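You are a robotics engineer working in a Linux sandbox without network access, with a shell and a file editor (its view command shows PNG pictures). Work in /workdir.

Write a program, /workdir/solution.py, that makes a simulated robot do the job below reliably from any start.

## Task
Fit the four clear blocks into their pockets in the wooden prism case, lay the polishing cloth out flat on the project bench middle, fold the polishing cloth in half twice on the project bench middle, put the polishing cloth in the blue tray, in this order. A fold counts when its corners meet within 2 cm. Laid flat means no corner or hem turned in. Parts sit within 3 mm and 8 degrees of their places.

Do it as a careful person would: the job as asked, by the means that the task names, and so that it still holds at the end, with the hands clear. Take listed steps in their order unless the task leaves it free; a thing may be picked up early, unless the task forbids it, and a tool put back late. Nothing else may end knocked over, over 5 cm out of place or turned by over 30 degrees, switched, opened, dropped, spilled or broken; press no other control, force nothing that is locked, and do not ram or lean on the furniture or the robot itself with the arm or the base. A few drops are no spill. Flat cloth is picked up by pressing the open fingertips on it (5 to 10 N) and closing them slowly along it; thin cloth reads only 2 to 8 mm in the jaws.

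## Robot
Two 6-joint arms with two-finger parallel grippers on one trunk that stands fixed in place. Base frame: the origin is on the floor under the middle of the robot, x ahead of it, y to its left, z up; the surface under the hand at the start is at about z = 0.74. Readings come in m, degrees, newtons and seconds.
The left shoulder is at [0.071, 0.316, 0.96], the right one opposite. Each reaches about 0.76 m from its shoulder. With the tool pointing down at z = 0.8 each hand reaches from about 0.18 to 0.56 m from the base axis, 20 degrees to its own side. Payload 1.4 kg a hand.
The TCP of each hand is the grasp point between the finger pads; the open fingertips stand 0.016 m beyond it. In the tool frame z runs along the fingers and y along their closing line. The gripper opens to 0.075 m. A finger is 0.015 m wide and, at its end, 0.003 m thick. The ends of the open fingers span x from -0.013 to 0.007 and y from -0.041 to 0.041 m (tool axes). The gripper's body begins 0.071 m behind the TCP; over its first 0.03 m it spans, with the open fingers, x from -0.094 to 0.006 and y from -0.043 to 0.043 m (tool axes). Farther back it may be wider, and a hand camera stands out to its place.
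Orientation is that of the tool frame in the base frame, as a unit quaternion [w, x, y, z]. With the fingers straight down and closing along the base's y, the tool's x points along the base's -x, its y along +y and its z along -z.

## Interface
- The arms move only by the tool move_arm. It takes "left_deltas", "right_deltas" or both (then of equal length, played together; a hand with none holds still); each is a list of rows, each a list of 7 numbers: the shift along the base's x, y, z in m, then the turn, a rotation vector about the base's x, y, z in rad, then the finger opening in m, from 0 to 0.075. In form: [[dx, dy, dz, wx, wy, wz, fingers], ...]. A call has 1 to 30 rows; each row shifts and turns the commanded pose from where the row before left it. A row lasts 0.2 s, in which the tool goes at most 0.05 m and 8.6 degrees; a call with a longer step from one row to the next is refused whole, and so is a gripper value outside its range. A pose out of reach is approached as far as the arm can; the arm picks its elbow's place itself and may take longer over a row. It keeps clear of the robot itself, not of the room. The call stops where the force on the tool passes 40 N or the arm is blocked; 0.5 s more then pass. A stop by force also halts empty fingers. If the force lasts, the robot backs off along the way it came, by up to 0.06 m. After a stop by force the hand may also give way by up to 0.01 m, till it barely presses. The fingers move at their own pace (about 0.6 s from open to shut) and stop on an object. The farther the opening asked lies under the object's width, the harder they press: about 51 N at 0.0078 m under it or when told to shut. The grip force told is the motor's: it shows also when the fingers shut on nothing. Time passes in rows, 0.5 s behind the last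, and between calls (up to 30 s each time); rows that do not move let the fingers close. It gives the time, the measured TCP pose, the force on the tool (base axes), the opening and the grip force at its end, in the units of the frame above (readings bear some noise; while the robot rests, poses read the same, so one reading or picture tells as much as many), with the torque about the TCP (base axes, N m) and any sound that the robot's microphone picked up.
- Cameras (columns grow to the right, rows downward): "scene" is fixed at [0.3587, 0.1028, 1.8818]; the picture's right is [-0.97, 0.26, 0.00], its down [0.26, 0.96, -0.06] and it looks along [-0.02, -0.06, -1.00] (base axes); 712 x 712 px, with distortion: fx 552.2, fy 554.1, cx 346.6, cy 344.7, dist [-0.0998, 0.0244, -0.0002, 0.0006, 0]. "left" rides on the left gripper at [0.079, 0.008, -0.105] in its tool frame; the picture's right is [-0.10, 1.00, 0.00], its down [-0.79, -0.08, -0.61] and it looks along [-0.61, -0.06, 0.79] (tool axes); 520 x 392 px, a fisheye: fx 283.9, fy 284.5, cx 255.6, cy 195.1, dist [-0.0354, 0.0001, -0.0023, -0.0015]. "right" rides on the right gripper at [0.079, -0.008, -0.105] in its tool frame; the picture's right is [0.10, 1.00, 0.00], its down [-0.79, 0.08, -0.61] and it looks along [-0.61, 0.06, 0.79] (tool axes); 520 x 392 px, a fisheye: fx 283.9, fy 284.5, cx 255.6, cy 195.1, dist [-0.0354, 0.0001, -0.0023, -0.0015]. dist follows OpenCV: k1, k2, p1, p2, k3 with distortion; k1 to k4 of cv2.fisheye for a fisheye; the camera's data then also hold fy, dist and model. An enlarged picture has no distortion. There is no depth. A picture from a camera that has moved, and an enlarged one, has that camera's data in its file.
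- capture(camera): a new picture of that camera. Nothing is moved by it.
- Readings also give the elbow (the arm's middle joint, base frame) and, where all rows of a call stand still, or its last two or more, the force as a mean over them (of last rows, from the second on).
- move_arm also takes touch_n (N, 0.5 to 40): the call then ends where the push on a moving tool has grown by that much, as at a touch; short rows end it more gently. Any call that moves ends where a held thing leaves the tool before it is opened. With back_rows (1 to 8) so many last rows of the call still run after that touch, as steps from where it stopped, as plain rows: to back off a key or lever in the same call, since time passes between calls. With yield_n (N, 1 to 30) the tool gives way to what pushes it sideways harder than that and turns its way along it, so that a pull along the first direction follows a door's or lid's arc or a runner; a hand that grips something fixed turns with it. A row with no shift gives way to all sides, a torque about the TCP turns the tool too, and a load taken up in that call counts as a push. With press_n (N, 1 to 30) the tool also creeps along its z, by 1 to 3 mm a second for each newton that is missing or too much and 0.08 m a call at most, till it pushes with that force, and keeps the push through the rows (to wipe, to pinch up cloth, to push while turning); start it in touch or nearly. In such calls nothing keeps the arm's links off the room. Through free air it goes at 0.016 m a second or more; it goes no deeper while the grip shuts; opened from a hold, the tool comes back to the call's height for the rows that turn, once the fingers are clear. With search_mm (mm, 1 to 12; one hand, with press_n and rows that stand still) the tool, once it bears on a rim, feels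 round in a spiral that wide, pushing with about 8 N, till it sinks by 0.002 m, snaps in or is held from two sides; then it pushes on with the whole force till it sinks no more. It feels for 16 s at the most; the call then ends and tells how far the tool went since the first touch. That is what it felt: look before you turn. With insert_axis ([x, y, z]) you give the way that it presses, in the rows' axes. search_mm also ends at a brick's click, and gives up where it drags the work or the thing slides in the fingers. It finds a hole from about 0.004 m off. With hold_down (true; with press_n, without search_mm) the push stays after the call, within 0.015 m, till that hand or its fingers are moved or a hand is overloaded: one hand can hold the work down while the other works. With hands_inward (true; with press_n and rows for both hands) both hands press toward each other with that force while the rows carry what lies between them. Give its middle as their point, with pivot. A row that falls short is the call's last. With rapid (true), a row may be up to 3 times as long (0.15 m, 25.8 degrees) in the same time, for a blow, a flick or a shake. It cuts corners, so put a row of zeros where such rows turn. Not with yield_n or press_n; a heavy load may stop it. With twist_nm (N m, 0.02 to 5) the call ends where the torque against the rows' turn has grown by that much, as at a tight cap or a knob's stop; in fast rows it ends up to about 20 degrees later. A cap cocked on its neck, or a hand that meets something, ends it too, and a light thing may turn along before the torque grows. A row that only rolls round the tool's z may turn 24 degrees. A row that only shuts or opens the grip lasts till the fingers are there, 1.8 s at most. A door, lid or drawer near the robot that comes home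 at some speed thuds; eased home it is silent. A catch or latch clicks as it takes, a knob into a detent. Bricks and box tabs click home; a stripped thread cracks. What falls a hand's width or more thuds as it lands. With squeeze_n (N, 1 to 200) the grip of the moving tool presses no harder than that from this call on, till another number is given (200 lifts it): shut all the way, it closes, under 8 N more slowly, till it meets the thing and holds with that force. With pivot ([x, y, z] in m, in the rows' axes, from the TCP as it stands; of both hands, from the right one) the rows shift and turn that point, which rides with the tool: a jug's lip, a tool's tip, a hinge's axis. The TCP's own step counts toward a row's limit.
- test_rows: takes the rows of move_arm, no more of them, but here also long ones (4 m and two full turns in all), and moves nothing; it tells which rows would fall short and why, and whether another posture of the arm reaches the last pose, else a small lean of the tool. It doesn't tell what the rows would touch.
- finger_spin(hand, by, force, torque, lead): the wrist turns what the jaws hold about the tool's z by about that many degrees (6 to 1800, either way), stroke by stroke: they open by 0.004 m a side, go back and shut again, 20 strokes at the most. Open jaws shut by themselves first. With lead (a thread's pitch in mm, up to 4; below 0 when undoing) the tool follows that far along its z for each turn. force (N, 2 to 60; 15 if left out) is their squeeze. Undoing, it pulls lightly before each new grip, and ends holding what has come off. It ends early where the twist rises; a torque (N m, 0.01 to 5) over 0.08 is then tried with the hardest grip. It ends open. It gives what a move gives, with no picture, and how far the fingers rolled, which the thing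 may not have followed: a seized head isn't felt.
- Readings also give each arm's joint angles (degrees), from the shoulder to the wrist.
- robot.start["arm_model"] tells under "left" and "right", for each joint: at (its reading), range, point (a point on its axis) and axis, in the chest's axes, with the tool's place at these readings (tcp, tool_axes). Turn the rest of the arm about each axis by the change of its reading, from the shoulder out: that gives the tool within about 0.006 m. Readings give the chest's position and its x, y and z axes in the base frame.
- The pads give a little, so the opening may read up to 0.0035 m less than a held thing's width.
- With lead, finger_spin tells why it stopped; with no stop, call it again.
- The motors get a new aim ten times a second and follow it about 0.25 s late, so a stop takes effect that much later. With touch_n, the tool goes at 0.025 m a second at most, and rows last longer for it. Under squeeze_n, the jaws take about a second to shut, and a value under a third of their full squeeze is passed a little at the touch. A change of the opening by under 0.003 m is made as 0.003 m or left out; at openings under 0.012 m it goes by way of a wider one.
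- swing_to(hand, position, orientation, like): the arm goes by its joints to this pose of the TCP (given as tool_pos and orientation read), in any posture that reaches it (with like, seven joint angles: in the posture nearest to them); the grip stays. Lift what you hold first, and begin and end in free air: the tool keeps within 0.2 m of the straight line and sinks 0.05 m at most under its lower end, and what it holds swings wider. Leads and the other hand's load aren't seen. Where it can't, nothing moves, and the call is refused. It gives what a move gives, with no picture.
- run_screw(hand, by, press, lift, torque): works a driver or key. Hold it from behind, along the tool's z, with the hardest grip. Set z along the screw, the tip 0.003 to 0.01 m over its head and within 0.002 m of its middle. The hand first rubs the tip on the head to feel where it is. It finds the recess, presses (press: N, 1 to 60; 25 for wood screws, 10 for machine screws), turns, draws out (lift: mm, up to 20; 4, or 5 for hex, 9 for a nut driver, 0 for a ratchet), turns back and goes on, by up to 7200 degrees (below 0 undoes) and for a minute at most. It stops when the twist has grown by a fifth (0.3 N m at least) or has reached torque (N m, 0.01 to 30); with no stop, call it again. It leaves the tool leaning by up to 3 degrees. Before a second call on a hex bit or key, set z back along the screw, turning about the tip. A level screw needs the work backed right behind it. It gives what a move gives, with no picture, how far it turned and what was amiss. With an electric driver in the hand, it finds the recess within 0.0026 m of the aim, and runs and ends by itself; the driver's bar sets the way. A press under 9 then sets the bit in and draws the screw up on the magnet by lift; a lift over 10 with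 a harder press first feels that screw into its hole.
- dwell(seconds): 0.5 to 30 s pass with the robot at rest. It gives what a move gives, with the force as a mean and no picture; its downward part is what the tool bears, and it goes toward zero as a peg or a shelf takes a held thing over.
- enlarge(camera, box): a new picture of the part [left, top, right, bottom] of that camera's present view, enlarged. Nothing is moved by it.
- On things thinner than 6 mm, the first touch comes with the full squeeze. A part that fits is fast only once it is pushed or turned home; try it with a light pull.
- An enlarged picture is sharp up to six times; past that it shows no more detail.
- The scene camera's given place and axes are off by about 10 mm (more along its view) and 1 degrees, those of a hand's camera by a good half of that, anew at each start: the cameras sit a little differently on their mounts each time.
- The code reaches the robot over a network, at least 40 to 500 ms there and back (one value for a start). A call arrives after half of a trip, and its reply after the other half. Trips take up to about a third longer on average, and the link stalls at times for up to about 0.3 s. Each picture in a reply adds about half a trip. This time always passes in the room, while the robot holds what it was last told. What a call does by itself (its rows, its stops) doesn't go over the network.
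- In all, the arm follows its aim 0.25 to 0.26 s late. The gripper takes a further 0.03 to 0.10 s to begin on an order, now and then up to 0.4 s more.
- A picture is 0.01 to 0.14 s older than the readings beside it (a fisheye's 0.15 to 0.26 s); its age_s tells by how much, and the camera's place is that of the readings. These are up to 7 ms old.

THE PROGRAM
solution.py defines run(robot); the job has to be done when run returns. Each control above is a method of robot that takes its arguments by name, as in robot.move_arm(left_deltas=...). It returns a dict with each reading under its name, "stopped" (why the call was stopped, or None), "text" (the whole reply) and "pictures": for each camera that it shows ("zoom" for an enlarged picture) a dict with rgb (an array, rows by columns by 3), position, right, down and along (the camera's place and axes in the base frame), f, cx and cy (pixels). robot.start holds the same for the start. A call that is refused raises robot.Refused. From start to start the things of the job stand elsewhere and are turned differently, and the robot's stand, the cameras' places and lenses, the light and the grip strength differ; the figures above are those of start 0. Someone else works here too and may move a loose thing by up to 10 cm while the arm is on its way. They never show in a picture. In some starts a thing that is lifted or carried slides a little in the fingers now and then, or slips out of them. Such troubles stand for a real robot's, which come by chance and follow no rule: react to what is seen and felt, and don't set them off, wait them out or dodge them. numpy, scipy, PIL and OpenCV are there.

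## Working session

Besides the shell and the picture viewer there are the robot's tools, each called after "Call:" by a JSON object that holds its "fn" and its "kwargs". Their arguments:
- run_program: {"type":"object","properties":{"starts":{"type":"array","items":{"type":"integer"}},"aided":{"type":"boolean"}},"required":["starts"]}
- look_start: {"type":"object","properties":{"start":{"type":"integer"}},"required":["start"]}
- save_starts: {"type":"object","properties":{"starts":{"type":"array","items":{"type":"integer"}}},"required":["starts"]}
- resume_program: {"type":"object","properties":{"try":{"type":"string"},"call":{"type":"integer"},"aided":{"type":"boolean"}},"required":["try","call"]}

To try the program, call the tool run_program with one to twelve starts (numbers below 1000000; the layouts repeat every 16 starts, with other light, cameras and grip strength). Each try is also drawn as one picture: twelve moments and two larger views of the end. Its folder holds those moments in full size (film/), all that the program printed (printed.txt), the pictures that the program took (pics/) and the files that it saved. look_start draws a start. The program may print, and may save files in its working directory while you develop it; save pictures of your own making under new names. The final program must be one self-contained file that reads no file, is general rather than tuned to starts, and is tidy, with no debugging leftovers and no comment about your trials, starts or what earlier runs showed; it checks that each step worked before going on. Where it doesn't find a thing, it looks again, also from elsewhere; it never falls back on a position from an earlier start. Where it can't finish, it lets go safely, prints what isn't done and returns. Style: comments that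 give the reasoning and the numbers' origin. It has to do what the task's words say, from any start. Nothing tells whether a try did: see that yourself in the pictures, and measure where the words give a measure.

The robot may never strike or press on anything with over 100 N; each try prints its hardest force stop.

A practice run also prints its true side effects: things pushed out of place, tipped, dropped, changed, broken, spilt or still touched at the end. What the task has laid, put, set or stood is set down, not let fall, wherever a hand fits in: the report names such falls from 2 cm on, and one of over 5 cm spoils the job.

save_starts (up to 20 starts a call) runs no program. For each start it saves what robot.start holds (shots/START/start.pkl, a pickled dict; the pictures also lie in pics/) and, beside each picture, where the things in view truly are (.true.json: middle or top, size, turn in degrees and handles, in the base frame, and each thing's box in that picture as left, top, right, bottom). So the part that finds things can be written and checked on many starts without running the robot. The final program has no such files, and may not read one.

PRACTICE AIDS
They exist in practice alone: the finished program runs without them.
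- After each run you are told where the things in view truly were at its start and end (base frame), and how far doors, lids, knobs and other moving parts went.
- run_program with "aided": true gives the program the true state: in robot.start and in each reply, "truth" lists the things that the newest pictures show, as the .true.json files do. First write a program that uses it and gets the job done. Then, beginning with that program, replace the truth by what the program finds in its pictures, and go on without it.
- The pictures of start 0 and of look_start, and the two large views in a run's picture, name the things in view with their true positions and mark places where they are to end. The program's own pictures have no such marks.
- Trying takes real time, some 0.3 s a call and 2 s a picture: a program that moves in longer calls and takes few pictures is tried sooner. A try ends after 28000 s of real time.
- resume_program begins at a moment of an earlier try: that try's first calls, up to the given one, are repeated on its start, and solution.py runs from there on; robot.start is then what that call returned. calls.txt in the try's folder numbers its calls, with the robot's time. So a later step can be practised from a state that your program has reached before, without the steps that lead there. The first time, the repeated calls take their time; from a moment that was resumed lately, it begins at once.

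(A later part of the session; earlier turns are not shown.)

```bash
cd /workdir; ls runs | tail -20; cut -c1-220 runs/043_start*/log.txt | grep '==\|pair\|untuck\|STOP\|strained' | head -250
```

```text
035_start9
036_start0
037_start0
038_start0
039_start0
040_start0
041_start0
042_start0
043_start0
043_start1
043_start10
043_start12
043_start13
043_start2
043_start3
043_start4
043_start5
043_start6
043_start7
043_start9
9 == r0 share 0.16 quad [120. 296.  71. 203.] flaw 18 open 0.17 top 0.815 mid [0.44  0.079] d01,23,12,03,02,13 [ 89. 202. 188.  77. 262.  76.] 
 pair 2.45 [array([ 0.475, -0.064]), array([0.4457, 0.1516])] 12
31 == r1 share 0.36 quad [140. 302. 161. 393.] flaw 71 open 0.36 top 0.772 mid [0.379 0.102] d01,23,12,03,02,13 [186. 194. 275. 187. 327.  84.] 
 pair 4.16 [array([ 0.3094, -0.062 ]), array([0.4633, 0.1146])] -42
  STOP pinch stopped in row 11 (right hand): the held thing left the tool; the commanded pose is now the measured one
50 == r2 share 0.95 quad [337. 342. 351. 337.] flaw 13 open 0.94 top 0.755 mid [0.496 0.085] d01,23,12,03,02,13 [343. 330. 341. 327. 482. 466.] 
 untuck [ 0.3518 -0.0975] 1.5806137627780456e-33
 untuck [ 0.693  -0.0797] 11.808218081451987
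68 == r3 share 0.95 quad [337. 336. 341. 350.] flaw 10 open 0.92 top 0.756 mid [0.497 0.074] d01,23,12,03,02,13 [347. 327. 340. 321. 486. 457.] 
 pair 6.17 [array([ 0.6426, -0.0606]), array([0.6541, 0.2217])] 4
84 == r4 share 0.94 quad [315. 344. 362. 345.] flaw 30 open 0.92 top 0.758 mid [0.498 0.095] d01,23,12,03,02,13 [345. 290. 343. 312. 487. 420.] 
 untuck [ 0.3396 -0.0707] 1.5806137627780456e-33
 untuck [ 0.6829 -0.0897] 9.197804938528671
101 == r5 share 0.92 quad [315. 336. 352. 351.] flaw 25 open 0.9 top 0.754 mid [0.499 0.084] d01,23,12,03,02,13 [350. 283. 336. 313. 486. 414.] 
 pair 6.23 [array([ 0.6367, -0.048 ]), array([0.6377, 0.2344])] 7
116 == r6 share 0.94 quad [322. 341. 361. 345.] flaw 31 open 0.92 top 0.755 mid [0.498 0.092] d01,23,12,03,02,13 [345. 293. 347. 319. 488. 430.] 
 untuck [ 0.34   -0.0761] 1.5806137627780456e-33
  STOP stopped in row 3 (left hand): the held thing left the tool; the commanded pose is now the measured one ['stopped in row 3 (left hand): the held thing left the tool; the commanded pose is now the measured one'] [0.
 untuck [ 0.6803 -0.0902] 9.103285796914527
134 == r7 share 0.93 quad [326. 335. 349. 350.] flaw 29 open 0.91 top 0.754 mid [0.504 0.083] d01,23,12,03,02,13 [350. 285. 336. 323. 488. 421.] 
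 pair 6.12 [array([ 0.6388, -0.055 ]), array([0.6472, 0.2312])] 5
149 == r8 share 0.95 quad [322. 342. 361. 345.] flaw 32 open 0.92 top 0.755 mid [0.505 0.087] d01,23,12,03,02,13 [345. 295. 346. 320. 489. 431.] 
 untuck [ 0.3414 -0.0771] 1.5806137627780456e-33
 untuck [ 0.6827 -0.0998] 9.218056238831657
165 == r9 share 0.93 quad [332. 335. 341. 352.] flaw 32 open 0.91 top 0.756 mid [0.508 0.084] d01,23,12,03,02,13 [350. 292. 332. 325. 488. 426.] 
 pair 6.09 [array([ 0.6381, -0.0495]), array([0.6565, 0.2251])] 4
17 == r0 share 0.16 quad [118. 297.  74. 202.] flaw 18 open 0.17 top 0.816 mid [0.34  0.179] d01,23,12,03,02,13 [ 90. 203. 187.  77. 261.  77.] 
 pair 2.12 [array([0.362, 0.038]), array([0.3248, 0.2495])] 12
  STOP pinch stopped in row 13 (left hand): the held thing left the tool; the commanded pose is now the measured one
38 == r1 share 0.39 quad [184. 295. 125. 439.] flaw 42 open 0.39 top 0.772 mid [0.338 0.268] d01,23,12,03,02,13 [182. 230. 292. 177. 407. 125.] 
 pair 4.8 [array([0.3782, 0.2606]), array([0.3412, 0.4194])] 28
59 == r2 share 0.66 quad [248. 225. 321. 377.] flaw 33 open 0.65 top 0.772 mid [0.478 0.187] d01,23,12,03,02,13 [312. 165. 177. 349. 368. 308.] 
 pair 3.58 [array([0.4776, 0.05  ]), array([0.6176, 0.3344])] -25
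79 == r3 share 0.54 quad [294.  99. 380. 337.] flaw 13 open 0.54 top 0.772 mid [0.509 0.193] d01,23,12,03,02,13 [298. 266. 142. 325. 413. 145.] 
 pair 3.23 [array([0.5352, 0.0111]), array([0.3878, 0.1935])] 38
95 == r4 share 0.64 quad [305. 220. 304. 300.] flaw 14 open 0.63 top 0.777 mid [0.428 0.24 ] d01,23,12,03,02,13 [249. 249. 217. 299. 354. 358.] 
 pair 5.21 [array([0.2989, 0.1024]), array([0.5504, 0.3312])] -47
115 == r5 share 0.40 quad [233. 409. 230. 126.] flaw 25 open 0.4 top 0.769 mid [0.506 0.207] d01,23,12,03,02,13 [252. 207. 212. 298. 363.  47.] 
 pair -0.23 [array([0.4271, 0.1696]), array([0.584, 0.379])] -36
132 == r6 share 0.80 quad [313. 308. 353. 290.] flaw 37 open 0.79 top 0.781 mid [0.416 0.212] d01,23,12,03,02,13 [244. 306. 320. 288. 409. 407.] 
 pair 3.97 [array([0.5551, 0.0886]), array([0.534, 0.354])] 4
149 == r7 share 0.87 quad [305. 328. 333. 333.] flaw 12 open 0.85 top 0.767 mid [0.472 0.221] d01,23,12,03,02,13 [286. 336. 329. 294. 438. 439.] 
 pair 5.55 [array([0.3242, 0.0951]), array([0.5992, 0.0698])] -93
166 == r8 share 0.97 quad [351. 346. 342. 339.] flaw 15 open 0.95 top 0.759 mid [0.468 0.212] d01,23,12,03,02,13 [327. 331. 333. 338. 480. 459.] 
 untuck [0.2744 0.3796] 1.5806137627780456e-33
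 untuck [0.2935 0.0292] 1.5806137627780456e-33
182 == r9 share 0.95 quad [331. 338. 351. 347.] flaw 9 open 0.94 top 0.758 mid [0.455 0.216] d01,23,12,03,02,13 [324. 344. 339. 335. 492. 457.] 
 pair 6.1 [array([0.5684, 0.0836]), array([0.607 , 0.3727])] 1
17 == r0 share 0.16 quad [113. 297.  74. 208.] flaw 20 open 0.16 top 0.817 mid [0.438 0.08 ] d01,23,12,03,02,13 [ 90. 195. 184.  77. 256.  76.] 
 pair 2.21 [array([ 0.457, -0.065]), array([0.435, 0.147])] 6
  STOP pinch stopped in row 12 (right hand): the held thing left the tool; the commanded pose is now the measured one
36 == r1 share 0.44 quad [208. 189. 237. 477.] flaw 49 open 0.44 top 0.771 mid [0.386 0.166] d01,23,12,03,02,13 [232. 210. 282. 250. 371.  72.] 
 pair 4.39 [array([ 0.3307, -0.0281]), array([0.4675, 0.1767])] -34
53 == r2 share 0.76 quad [223. 338. 334. 351.] flaw 29 open 0.75 top 0.763 mid [0.491 0.172] d01,23,12,03,02,13 [343. 258. 284. 179. 417. 309.] 
 pair 3.62 [array([0.6199, 0.0024]), array([0.637 , 0.2753])] 5
70 == r3 share 0.93 quad [343. 317. 349. 352.] flaw 35 open 0.91 top 0.762 mid [0.504 0.113] d01,23,12,03,02,13 [346. 254. 325. 308. 448. 418.] 
 untuck [ 0.3849 -0.0913] 1.5806137627780456e-33
 untuck [ 0.7001 -0.0544] 4.479912485706594
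  STOP pinch stopped in row 14 (left hand): the arm was blocked; the commanded pose is now the measured one
87 == r4 share 0.91 quad [340. 309. 337. 358.] flaw 32 open 0.9 top 0.756 mid [0.515 0.102] d01,23,12,03,02,13 [354. 277. 327. 314. 479. 413.] 
 pair 5.33 [array([ 0.646, -0.028]), array([0.6539, 0.2493])] 6
105 == r5 share 0.95 quad [340. 330. 353. 349.] flaw 34 open 0.94 top 0.751 mid [0.504 0.13 ] d01,23,12,03,02,13 [348. 295. 346. 313. 487. 429.] 
 untuck [ 0.3683 -0.0702] 1.5806137627780456e-33
 untuck [ 0.6965 -0.0338] 55.403816305651155
113 == r6 share 0.93 quad [331. 316. 354. 353.] flaw 26 open 0.91 top 0.762 mid [0.496 0.122] d01,23,12,03,02,13 [351. 294. 347. 296. 482. 424.] 
 pair 6.22 [array([ 0.6383, -0.0125]), array([0.6324, 0.2808])] 9
130 == r7 share 0.96 quad [341. 335. 353. 347.] flaw 37 open 0.94 top 0.751 mid [0.503 0.128] d01,23,12,03,02,13 [347. 297. 346. 313. 485. 433.] 
 untuck [ 0.3639 -0.073 ] 1.5806137627780456e-33
 untuck [ 0.6969 -0.0351] 55.453000209456725
138 == r8 share 0.95 quad [339. 326. 353. 350.] flaw 35 open 0.93 top 0.755 mid [0.502 0.117] d01,23,12,03,02,13 [352. 286. 344. 314. 482. 429.] 
 pair 5.87 [array([ 0.6472, -0.0124]), array([0.6314, 0.2812])] 10
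155 == r9 share 0.96 quad [342. 335. 354. 346.] flaw 37 open 0.94 top 0.751 mid [0.501 0.126] d01,23,12,03,02,13 [348. 296. 345. 316. 486. 434.] 
 untuck [ 0.3556 -0.0716] 1.5806137627780456e-33
 untuck [ 0.6891 -0.0419] 4.797368367410893
  STOP pinch stopped in row 14 (left hand): the arm was blocked; the commanded pose is now the measured one
17 == r0 share 0.17 quad [108. 301.  68. 230.] flaw 15 open 0.18 top 0.81 mid [0.396 0.223] d01,23,12,03,02,13 [ 90. 221. 203.  79. 282.  75.] 
 pair 2.4 [array([0.425, 0.072]), array([0.3892, 0.2912])] 15
40 == r1 share 0.45 quad [351. 342. 261.  95.] flaw 33 open 0.45 top 0.77 mid [0.368 0.208] d01,23,12,03,02,13 [199. 252. 299. 130. 319.  85.] 
 pair 4.96 [array([0.282, 0.029]), array([0.4651, 0.2015])] -46
57 == r2 share 0.95 quad [337. 342. 354. 336.] flaw 34 open 0.93 top 0.755 mid [0.473 0.188] d01,23,12,03,02,13 [339. 318. 345. 301. 486. 432.] 
 untuck [ 0.3173 -0.0079] 1.5806137627780456e-33
  STOP stopped in row 3 (left hand): the held thing left the tool; the commanded pose is now the measured one ['stopped in row 3 (left hand): the held thing left the tool; the commanded pose is now the measured one'] [0.
 untuck [0.6585 0.0085] 0.45562500000000006
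76 == r3 share 0.94 quad [345. 328. 340. 349.] flaw 30 open 0.93 top 0.755 mid [0.473 0.182] d01,23,12,03,02,13 [348. 307. 341. 313. 487. 435.] 
 pair 3.61 [array([0.3494, 0.0344]), array([0.6305, 0.0331])] -90
91 == r4 share 0.89 quad [355. 327. 324. 321.] flaw 19 open 0.88 top 0.767 mid [0.465 0.186] d01,23,12,03,02,13 [347. 298. 340. 305. 471. 439.] 
 untuck [0.6513 0.0386] 0.2625968609298232
100 == r5 share 0.93 quad [353. 337. 323. 336.] flaw 14 open 0.91 top 0.759 mid [0.473 0.177] d01,23,12,03,02,13 [343. 317. 351. 301. 471. 455.] 
 pair 3.92 [array([0.5974, 0.0547]), array([0.6297, 0.3191])] 3
117 == r6 share 0.91 quad [306. 326. 360. 351.] flaw 43 open 0.89 top 0.769 mid [0.475 0.178] d01,23,12,03,02,13 [288. 310. 350. 236. 412. 418.] 
 untuck [ 0.3506 -0.0186] 1.5806137627780456e-33
 untuck [ 0.6765 -0.0041] 0.3826909348173357
133 == r7 share 0.88 quad [306. 316. 342. 355.] flaw 35 open 0.86 top 0.766 mid [0.474 0.172] d01,23,12,03,02,13 [284. 297. 353. 240. 417. 406.] 
 pair 3.61 [array([0.5963, 0.0292]), array([0.6243, 0.3124])] -3
150 == r8 share 0.88 quad [289. 321. 366. 355.] flaw 44 open 0.87 top 0.776 mid [0.477 0.172] d01,23,12,03,02,13 [290. 305. 355. 225. 412. 409.] 
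 untuck [ 0.6715 -0.016 ] 0.3906249999999999
158 == r9 share 0.88 quad [294. 318. 356. 355.] flaw 36 open 0.86 top 0.773 mid [0.483 0.166] d01,23,12,03,02,13 [286. 300. 357. 233. 406. 416.] 
 pair 4.04 [array([0.6167, 0.0162]), array([0.6306, 0.3056])] 6
  STOP pinch stopped in row 14 (right hand): the arm was blocked; the commanded pose is now the measured one
  strained [0.605  0.0471 0.746  0.     0.     0.605  0.3266 0.746  0.     0.    ] [array([25., 39.]), array([ 0., 17.])]
61 == r0 share 0.16 quad [112. 298.  78. 207.] flaw 19 open 0.17 top 0.817 mid [0.388 0.18 ] d01,23,12,03,02,13 [ 89. 197. 184.  76. 257.  76.] 
 pair 2.0 [array([0.409, 0.039]), array([0.38  , 0.2484])] 11
84 == r1 share 0.37 quad [ 62. 287. 247. 433.] flaw 45 open 0.37 top 0.773 mid [0.355 0.259] d01,23,12,03,02,13 [180. 209. 308. 231. 384. 100.] 
 pair 5.1 [array([0.291, 0.063]), array([0.4202, 0.2896])] -29
101 == r2 share 0.91 quad [339. 307. 343. 347.] flaw 10 open 0.89 top 0.758 mid [0.466 0.21 ] d01,23,12,03,02,13 [340. 263. 330. 326. 429. 458.] 
 untuck [0.6304 0.3951] 0.09000000000000002
109 == r3 share 0.92 quad [348. 321. 332. 344.] flaw 12 open 0.9 top 0.76 mid [0.473 0.218] d01,23,12,03,02,13 [333. 274. 321. 337. 430. 462.] 
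 pair 5.59 [array([0.5984, 0.0866]), array([0.617 , 0.3696])] 5
127 == r4 share 0.84 quad [320. 259. 362. 370.] flaw 24 open 0.82 top 0.774 mid [0.495 0.214] d01,23,12,03,02,13 [347. 203. 329. 307. 429. 398.] 
 pair 4.45 [array([0.6071, 0.0693]), array([0.6164, 0.3716])] 6
144 == r5 share 0.84 quad [292. 284. 360. 364.] flaw 38 open 0.83 top 0.783 mid [0.492 0.206] d01,23,12,03,02,13 [348. 205. 334. 316. 426. 414.] 
 pair 4.5 [array([0.6074, 0.0675]), array([0.6177, 0.3689])] 6
161 == r6 share 0.84 quad [301. 269. 367. 368.] flaw 23 open 0.82 top 0.784 mid [0.493 0.198] d01,23,12,03,02,13 [348. 199. 336. 312. 425. 409.] 
 pair 4.63 [array([0.6086, 0.06  ]), array([0.6174, 0.3617])] 6
178 == r7 share 0.82 quad [302. 256. 366. 367.] flaw 24 open 0.8 top 0.783 mid [0.497 0.206] d01,23,12,03,02,13 [346. 190. 339. 313. 420. 407.] 
 pair 4.57 [array([0.6137, 0.0704]), array([0.617 , 0.3728])] 7
195 == r8 share 0.83 quad [306. 262. 366. 366.] flaw 22 open 0.82 top 0.784 mid [0.492 0.206] d01,23,12,03,02,13 [345. 209. 337. 305. 421. 415.] 
 pair 4.55 [array([0.6118, 0.0698]), array([0.6153, 0.3731])] 7
212 == r9 share 0.83 quad [308. 256. 363. 364.] flaw 21 open 0.81 top 0.786 mid [0.493 0.205] d01,23,12,03,02,13 [345. 208. 340. 308. 421. 418.] 
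 pair 4.41 [array([0.6202, 0.0763]), array([0.6136, 0.3763])] 9
9 == r0 share 0.16 quad [119. 296.  70. 206.] flaw 20 open 0.17 top 0.815 mid [0.39  0.229] d01,23,12,03,02,13 [ 89. 202. 188.  77. 262.  76.] 
 pair 2.28 [array([0.419, 0.088]), array([0.391, 0.303])] 12
31 == r1 share 0.44 quad [314. 308. 314. 141.] flaw 36 open 0.44 top 0.765 mid [0.344 0.232] d01,23,12,03,02,13 [278. 223. 283. 206. 359.  99.] 
 pair 4.76 [array([0.431 , 0.2185]), array([0.308, 0.413])] 40
  STOP stopped in row 3 (left hand): the held thing left the tool; the commanded pose is now the measured one ['stopped in row 3 (left hand): the held thing left the tool; the commanded pose is now the measured one'] [0.
43 == r2 share 0.48 quad [370. 322. 326.  99.] flaw 33 open 0.48 top 0.766 mid [0.346 0.24 ] d01,23,12,03,02,13 [312. 222. 290. 233. 390. 113.] 
 pair 4.46 [array([0.4417, 0.2274]), array([0.298 , 0.4241])] 47
54 == r3 share 0.49 quad [383. 333. 332.  94.] flaw 35 open 0.49 top 0.766 mid [0.344 0.242] d01,23,12,03,02,13 [312. 223. 296. 230. 385. 116.] 
 pair 4.53 [array([0.285, 0.072]), array([0.4667, 0.227 ])] -51
73 == r4 share 0.87 quad [330. 301. 340. 344.] flaw 36 open 0.87 top 0.758 mid [0.469 0.194] d01,23,12,03,02,13 [346. 252. 342. 301. 443. 429.] 
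 untuck [0.288  0.3407] 1.5806137627780456e-33
 untuck [0.3431 0.0157] 1.5806137627780456e-33
87 == r5 share 0.89 quad [341. 295. 335. 355.] flaw 33 open 0.88 top 0.757 mid [0.468 0.192] d01,23,12,03,02,13 [346. 250. 340. 314. 448. 430.] 
 pair 5.97 [array([0.5986, 0.0721]), array([0.6089, 0.356 ])] 6
105 == r6 share 0.91 quad [314. 323. 359. 344.] flaw 23 open 0.9 top 0.759 mid [0.494 0.196] d01,23,12,03,02,13 [346. 295. 345. 307. 481. 430.] 
 untuck [0.3665 0.0167] 1.5806137627780456e-33
 untuck [0.6887 0.0403] 0.4556249999999998
119 == r7 share 0.91 quad [321. 319. 347. 352.] flaw 21 open 0.9 top 0.765 mid [0.495 0.188] d01,23,12,03,02,13 [350. 288. 337. 317. 477. 433.] 
 pair 3.85 [array([0.3917, 0.0475]), array([0.6511, 0.0822])] -84
136 == r8 share 0.95 quad [352. 339. 336. 343.] flaw 25 open 0.94 top 0.759 mid [0.481 0.213] d01,23,12,03,02,13 [346. 310. 339. 328. 473. 461.] 
 untuck [0.6773 0.0611] 0.2756249999999999
 untuck [0.6419 0.3955] 0.06250000000000003
152 == r9 share 0.94 quad [350. 341. 332. 338.] flaw 22 open 0.93 top 0.757 mid [0.496 0.208] d01,23,12,03,02,13 [352. 318. 335. 328. 484. 458.] 
 pair 4.56 [array([0.3921, 0.0275]), array([0.6498, 0.0794])] -78
17 == r0 share 0.17 quad [121. 301.  72. 211.] flaw 21 open 0.17 top 0.815 mid [0.339 0.179] d01,23,12,03,02,13 [ 89. 202. 188.  77. 262.  76.] 
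 pair 2.0 [array([0.341, 0.03 ]), array([0.322, 0.246])] 5
36 == r1 share 0.39 quad [ 88. 264. 243. 417.] flaw 48 open 0.39 top 0.775 mid [0.394 0.229] d01,23,12,03,02,13 [171. 182. 265. 229. 345.  90.] 
 pair 4.99 [array([0.305, 0.032]), array([0.434 , 0.2543])] -31
  STOP pinch stopped in row 13 (right hand): the held thing left the tool; the commanded pose is now the measured one
53 == r2 share 0.90 quad [315. 331. 337. 348.] flaw 26 open 0.88 top 0.761 mid [0.482 0.162] d01,23,12,03,02,13 [333. 297. 314. 346. 463. 448.] 
 untuck [ 0.3209 -0.0031] 1.5806137627780456e-33
 untuck [ 0.6517 -0.0015] 0.3906249999999999
70 == r3 share 0.90 quad [320. 320. 336. 353.] flaw 28 open 0.89 top 0.762 mid [0.488 0.148] d01,23,12,03,02,13 [342. 307. 333. 350. 487. 454.] 
 pair 5.24 [array([0.612 , 0.0278]), array([0.6128, 0.3022])] 9
87 == r4 share 0.92 quad [325. 332. 343. 346.] flaw 25 open 0.91 top 0.766 mid [0.488 0.154] d01,23,12,03,02,13 [337. 318. 344. 351. 483. 472.] 
 untuck [ 0.3296 -0.0216] 1.5806137627780456e-33
97 == r5 share 0.93 quad [318. 332. 349. 349.] flaw 18 open 0.91 top 0.764 mid [0.484 0.149] d01,23,12,03,02,13 [348. 327. 341. 337. 481. 475.] 
 pair 6.27 [array([0.6183, 0.0265]), array([0.6124, 0.3149])] 9
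114 == r6 share 0.92 quad [307. 335. 350. 349.] flaw 31 open 0.9 top 0.768 mid [0.486 0.151] d01,23,12,03,02,13 [345. 304. 346. 345. 488. 459.] 
 untuck [0.3138 0.0019] 1.5806137627780456e-33
124 == r7 share 0.91 quad [300. 334. 349. 350.] flaw 33 open 0.89 top 0.768 mid [0.482 0.147] d01,23,12,03,02,13 [348. 311. 345. 337. 485. 463.] 
 pair 6.31 [array([0.605 , 0.0135]), array([0.6155, 0.3062])] 6
141 == r8 share 0.90 quad [293. 334. 350. 350.] flaw 35 open 0.88 top 0.77 mid [0.486 0.153] d01,23,12,03,02,13 [347. 289. 348. 342. 485. 451.] 
 untuck [0.3156 0.0088] 1.5806137627780456e-33
151 == r9 share 0.89 quad [295. 330. 346. 352.] flaw 33 open 0.87 top 0.773 mid [0.485 0.147] d01,23,12,03,02,13 [348. 289. 346. 338. 481. 451.] 
 pair 6.57 [array([0.6063, 0.0209]), array([0.6073, 0.3109])] 7
62 == r0 share 0.16 quad [121. 297.  72. 204.] flaw 19 open 0.17 top 0.815 mid [0.44  0.129] d01,23,12,03,02,13 [ 89. 202. 188.  77. 262.  76.] 
 pair 2.43 [array([ 0.459, -0.01 ]), array([0.4272, 0.2054])] 13
83 == r1 share 0.43 quad [142. 270. 218. 453.] flaw 57 open 0.43 top 0.767 mid [0.372 0.147] d01,23,12,03,02,13 [182. 195. 294. 187. 363. 111.] 
 pair 4.31 [array([ 0.3034, -0.0317]), array([0.4439, 0.1647])] -37
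101 == r2 share 0.93 quad [342. 313. 347. 355.] flaw 21 open 0.91 top 0.756 mid [0.472 0.116] d01,23,12,03,02,13 [348. 245. 333. 322. 429. 448.] 
 untuck [ 0.3299 -0.0716] 1.5806137627780456e-33
109 == r3 share 0.94 quad [337. 322. 350. 354.] flaw 16 open 0.92 top 0.758 mid [0.467 0.112] d01,23,12,03,02,13 [348. 257. 333. 322. 427. 459.] 
 pair 5.38 [array([ 0.6105, -0.021 ]), array([0.6171, 0.2697])] 0
125 == r4 share 0.91 quad [303. 327. 362. 355.] flaw 37 open 0.89 top 0.76 mid [0.486 0.13 ] d01,23,12,03,02,13 [346. 220. 307. 308. 416. 410.] 
 untuck [ 0.3242 -0.0322] 1.5806137627780456e-33
  STOP undo stopped in row 4 (left hand): the force on the tool passed its limit at 40 N (the readings are from after the stop); the commanded pose is now the measured one
 untuck [ 0.6505 -0.0604] 0.45562500000000006
145 == r5 share 0.89 quad [312. 318. 348. 354.] flaw 37 open 0.87 top 0.76 mid [0.492 0.118] d01,23,12,03,02,13 [350. 215. 289. 314. 411. 403.] 
 pair 4.19 [array([ 0.6182, -0.0108]), array([0.6287, 0.2579])] 3
162 == r6 share 0.92 quad [318. 321. 360. 355.] flaw 26 open 0.9 top 0.763 mid [0.487 0.12 ] d01,23,12,03,02,13 [349. 230. 324. 321. 429. 429.] 
 untuck [ 0.3415 -0.0554] 1.5806137627780456e-33
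 untuck [ 0.6623 -0.0479] 0.5421195274331312
180 == r7 share 0.89 quad [309. 318. 354. 353.] flaw 27 open 0.87 top 0.76 mid [0.492 0.11 ] d01,23,12,03,02,13 [350. 221. 308. 312. 422. 410.] 
 pair 4.53 [array([ 0.6201, -0.0172]), array([0.6191, 0.2653])] 4
198 == r8 share 0.92 quad [312. 327. 364. 351.] flaw 34 open 0.9 top 0.762 mid [0.494 0.121] d01,23,12,03,02,13 [349. 244. 310. 317. 426. 430.] 
 untuck [ 0.3375 -0.0499] 1.5806137627780456e-33
 untuck [ 0.6647 -0.059 ] 0.5421195274331312
216 == r9 share 0.91 quad [310. 324. 358. 355.] flaw 30 open 0.89 top 0.759 mid [0.496 0.11 ] d01,23,12,03,02,13 [351. 230. 312. 313. 427. 417.] 
 pair 4.58 [array([ 0.6233, -0.0214]), array([0.6272, 0.2639])] 3
17 == r0 share 0.18 quad [ 74. 310.  80. 315.] flaw 26 open 0.18 top 0.812 mid [0.44  0.053] d01,23,12,03,02,13 [ 89. 205. 240. 113. 316.  65.] 
 pair 1.88 [array([ 0.4256, -0.0629]), array([0.4451, 0.1494])] -9
36 == r1 share 0.38 quad [ 92. 219. 318. 347.] flaw 32 open 0.38 top 0.786 mid [0.347 0.067] d01,23,12,03,02,13 [295. 139. 228. 281. 387. 252.] 
 pair 5.1 [array([0.4762, 0.0827]), array([0.325, 0.264])] 41
54 == r2 share 0.98 quad [347. 348. 346. 342.] flaw 5 open 0.96 top 0.749 mid [0.466 0.101] d01,23,12,03,02,13 [350. 350. 352. 339. 497. 486.] 
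  STOP pinch stopped in row 13 (left hand): the held thing left the tool; the commanded pose is now the measured one
70 == fold1 share 0.52 quad [353. 176. 368. 177.] flaw 17 open 0.51 top 0.755 mid [0.502 0.096] d01,23,12,03,02,13 [351. 355.  26.  14. 369. 337.] C [[1, 184, 0], [9, -167, 1], [-10, -186, 0], [1, 170, 0]] 
77 == turned share 0.52 quad [174. 371. 176. 351.] flaw 18 open 0.51 top 0.755 mid [ 0.445 -0.003] d01,23,12,03,02,13 [354. 357.  25.  14. 371. 340.] C [[183, 22, 0], [-167, -29, 1], [-186, -13, 0], [169, 20, 0]] 
93 == fold2 share 0.26 quad [175. 181. 178. 182.] flaw 12 open 0.26 top 0.772 mid [0.486 0.008] d01,23,12,03,02,13 [44.  4. 44.  5.  1. 48.] C [[8, 5, 1], [-29, -18, 0], [8, 6, 0], [11, 8, 0]] 
101 == shoved share 0.26 quad [173. 182. 179. 182.] flaw 13 open 0.26 top 0.772 mid [0.537 0.105] d01,23,12,03,02,13 [45.  5. 44.  5.  1. 49.] C [[-3, 10, 1], [9, -33, 0], [-2, 10, 0], [-5, 14, 0]] 
111 == tray share 0.27 quad [174. 205. 180. 180.] flaw 19 open 0.27 top 0.772 mid [ 0.51  -0.138] d01,23,12,03,02,13 [ 6.  5. 36. 35. 32. 39.] C [[6, -14, 2], [11, -16, -1], [-7, 15, -1], [-12, 16, -1]] 
63 == r0 share 0.16 quad [119. 296.  70. 206.] flaw 18 open 0.17 top 0.815 mid [0.34  0.229] d01,23,12,03,02,13 [ 89. 202. 188.  76. 262.  75.] 
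 pair 2.21 [array([0.36 , 0.084]), array([0.328, 0.298])] 12
85 == r1 share 0.32 quad [122. 216. 221. 434.] flaw 29 open 0.33 top 0.772 mid [0.332 0.268] d01,23,12,03,02,13 [213. 193. 307. 194. 374. 143.] 
 pair 5.2 [array([0.289, 0.066]), array([0.4245, 0.2933])] -31
102 == r2 share 0.91 quad [337. 310. 343. 343.] flaw 9 open 0.88 top 0.76 mid [0.464 0.201] d01,23,12,03,02,13 [339. 263. 331. 329. 415. 473.] 
 pair 5.97 [array([0.5768, 0.0649]), array([0.6152, 0.3574])] 1
119 == r3 share 0.90 quad [329. 310. 351. 342.] flaw 13 open 0.89 top 0.759 mid [0.488 0.192] d01,23,12,03,02,13 [340. 274. 334. 328. 423. 476.] 
 untuck [0.6718 0.0423] 0.4556249999999998
127 == r4 share 0.91 quad [340. 311. 336. 347.] flaw 15 open 0.89 top 0.758 mid [0.495 0.19 ] d01,23,12,03,02,13 [345. 275. 319. 333. 427. 469.] 
 pair 4.44 [array([0.6136, 0.063 ]), array([0.6308, 0.3536])] 5
145 == r5 share 0.87 quad [344. 308. 312. 341.] flaw 18 open 0.85 top 0.766 mid [0.493 0.206] d01,23,12,03,02,13 [342. 272. 285. 336. 395. 469.] 
 untuck [0.6779 0.0872] 0.33062500000000006
153 == r6 share 0.87 quad [348. 305. 307. 351.] flaw 13 open 0.86 top 0.759 mid [0.496 0.203] d01,23,12,03,02,13 [349. 274. 282. 338. 404. 466.] 
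 pair 3.57 [array([0.3897, 0.0268]), array([0.3117, 0.2941])] 16
168 == r7 share 0.82 quad [313. 304. 303. 343.] flaw 14 open 0.8 top 0.767 mid [0.426 0.231] d01,23,12,03,02,13 [304. 290. 290. 350. 413. 456.] 
 pair 5.5 [array([0.5527, 0.0928]), array([0.5733, 0.3487])] 0
185 == r8 share 0.94 quad [349. 345. 311. 346.] flaw 6 open 0.92 top 0.755 mid [0.462 0.208] d01,23,12,03,02,13 [348. 337. 294. 347. 448. 488.] 
 pair 6.27 [array([0.3269, 0.0323]), array([0.6127, 0.0698])] -81
  STOP pinch stopped in row 13 (left hand): the held thing left the tool; the commanded pose is now the measured one
197 == r9 share 0.90 quad [357. 324. 298. 352.] flaw 13 open 0.89 top 0.755 mid [0.473 0.204] d01,23,12,03,02,13 [350. 321. 287. 350. 448. 473.] 
 pair 5.51 [array([0.5955, 0.0888]), array([0.6151, 0.3464])] 4
17 == r0 share 0.16 quad [113. 296.  76. 209.] flaw 19 open 0.17 top 0.817 mid [0.438 0.08 ] d01,23,12,03,02,13 [ 89. 198. 185.  71. 256.  74.] 
 pair 2.45 [array([ 0.452, -0.063]), array([0.425 , 0.1486])] 11
39 == r1 share 0.44 quad [405. 320. 210. 102.] flaw 24 open 0.43 top 0.786 mid [0.388 0.168] d01,23,12,03,02,13 [203. 258. 310. 121. 342. 107.] 
 pair 4.7 [array([0.4693, 0.1771]), array([0.286, 0.305])] 60
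61 == r2 share 0.78 quad [365. 380. 283. 235.] flaw 26 open 0.76 top 0.761 mid [0.519 0.136] d01,23,12,03,02,13 [325. 173. 338. 165. 332. 319.] 
 pair 4.2 [array([ 0.6182, -0.0096]), array([0.6475, 0.2849])] -5
77 == r3 share 0.81 quad [340. 370. 251. 315.] flaw 41 open 0.8 top 0.766 mid [0.492 0.172] d01,23,12,03,02,13 [317. 307. 352. 211. 363. 460.] 
 pair 5.07 [array([0.3435, 0.071 ]), array([0.615, 0.002])] -102
  STOP stopped in row 3 (right hand): the held thing left the tool; the commanded pose is now the measured one ['stopped in row 3 (right hand): the held thing left the tool; the commanded pose is now the measured one'] [
89 == r4 share 0.80 quad [325. 356. 267. 319.] flaw 43 open 0.8 top 0.761 mid [0.499 0.165] d01,23,12,03,02,13 [308. 320. 330. 223. 358. 462.] 
 pair 5.37 [array([0.3601, 0.0583]), array([ 0.6129, -0.0011])] -101
100 == r5 share 0.82 quad [326. 359. 269. 323.] flaw 29 open 0.81 top 0.758 mid [0.499 0.162] d01,23,12,03,02,13 [307. 329. 321. 223. 361. 462.] 
 pair 5.24 [array([0.3631, 0.0473]), array([ 0.6107, -0.0053])] -100
119 == r6 share 0.82 quad [287. 338. 309. 332.] flaw 16 open 0.8 top 0.762 mid [0.493 0.144] d01,23,12,03,02,13 [309. 347. 302. 228. 381. 453.] 
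 pair 5.63 [array([0.344 , 0.0158]), array([0.625, 0.023])] -88
  STOP hover ['right hand out of reach, approached as far as the arm can: row 1 (row 1: joint 3, 4 at its end (1 is at the shoulder); short by 0.041 m and 2.0 degrees)']
  STOP out of reach ['right hand out of reach, approached as far as the arm can: row 1 (row 1: joint 3, 4 at its end (1 is at the shoulder); short by 0.006 m and 0.0 degrees)'] [0.0403, 0.0397]
  STOP pinch None
  STOP out of reach ['right hand out of reach, approached as far as the arm can: row 1 (row 1: joint 3, 4 at its end (1 is at the shoulder); short by 0.049 m and 3.0 degrees)'] [0.0403, 0.0397]
  STOP out of reach ['right hand out of reach, approached as far as the arm can: row 1 (row 1: joint 3, 4 at its end (1 is at the shoulder); short by 0.03 m and 2.0 degrees)'] [0.0403, 0.0397]
  STOP out of reach ['right hand out of reach, approached as far as the arm can: row 1 (row 1: joint 3, 4 at its end (1 is at the shoulder); short by 0.014 m and 2.0 degrees)'] [0.0403, 0.0397]
  STOP out of reach ['right hand out of reach, approached as far as the arm can: row 1 (row 1: joint 3, 4 at its end (1 is at the shoulder); short by 0.011 m and 1.0 degrees)'] [0.0403, 0.0397]
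  STOP out of reach ['right hand out of reach, approached as far as the arm can: row 1 (row 1: joint 3, 4 at its end (1 is at the shoulder); short by 0.02 m and 2.0 degrees)'] [0.0395, 0.0395]
136 == r7 share 0.82 quad [287. 338. 309. 332.] flaw 16 open 0.8 top 0.762 mid [0.493 0.144] d01,23,12,03,02,13 [309. 347. 302. 228. 381. 453.] 
 pair 5.56 [array([0.344 , 0.0157]), array([0.625, 0.023])] -88
  STOP hover ['right hand out of reach, approached as far as the arm can: row 1 (row 1: joint 3, 4 at its end (1 is at the shoulder); short by 0.019 m and 1.0 degrees)']
  STOP out of reach ['right hand out of reach, approached as far as the arm can: row 1 (row 1: joint 3, 4 at its end (1 is at the shoulder); short by 0.007 m and 2.0 degrees)'] [0.0395, 0.0395]
  STOP pinch None
```

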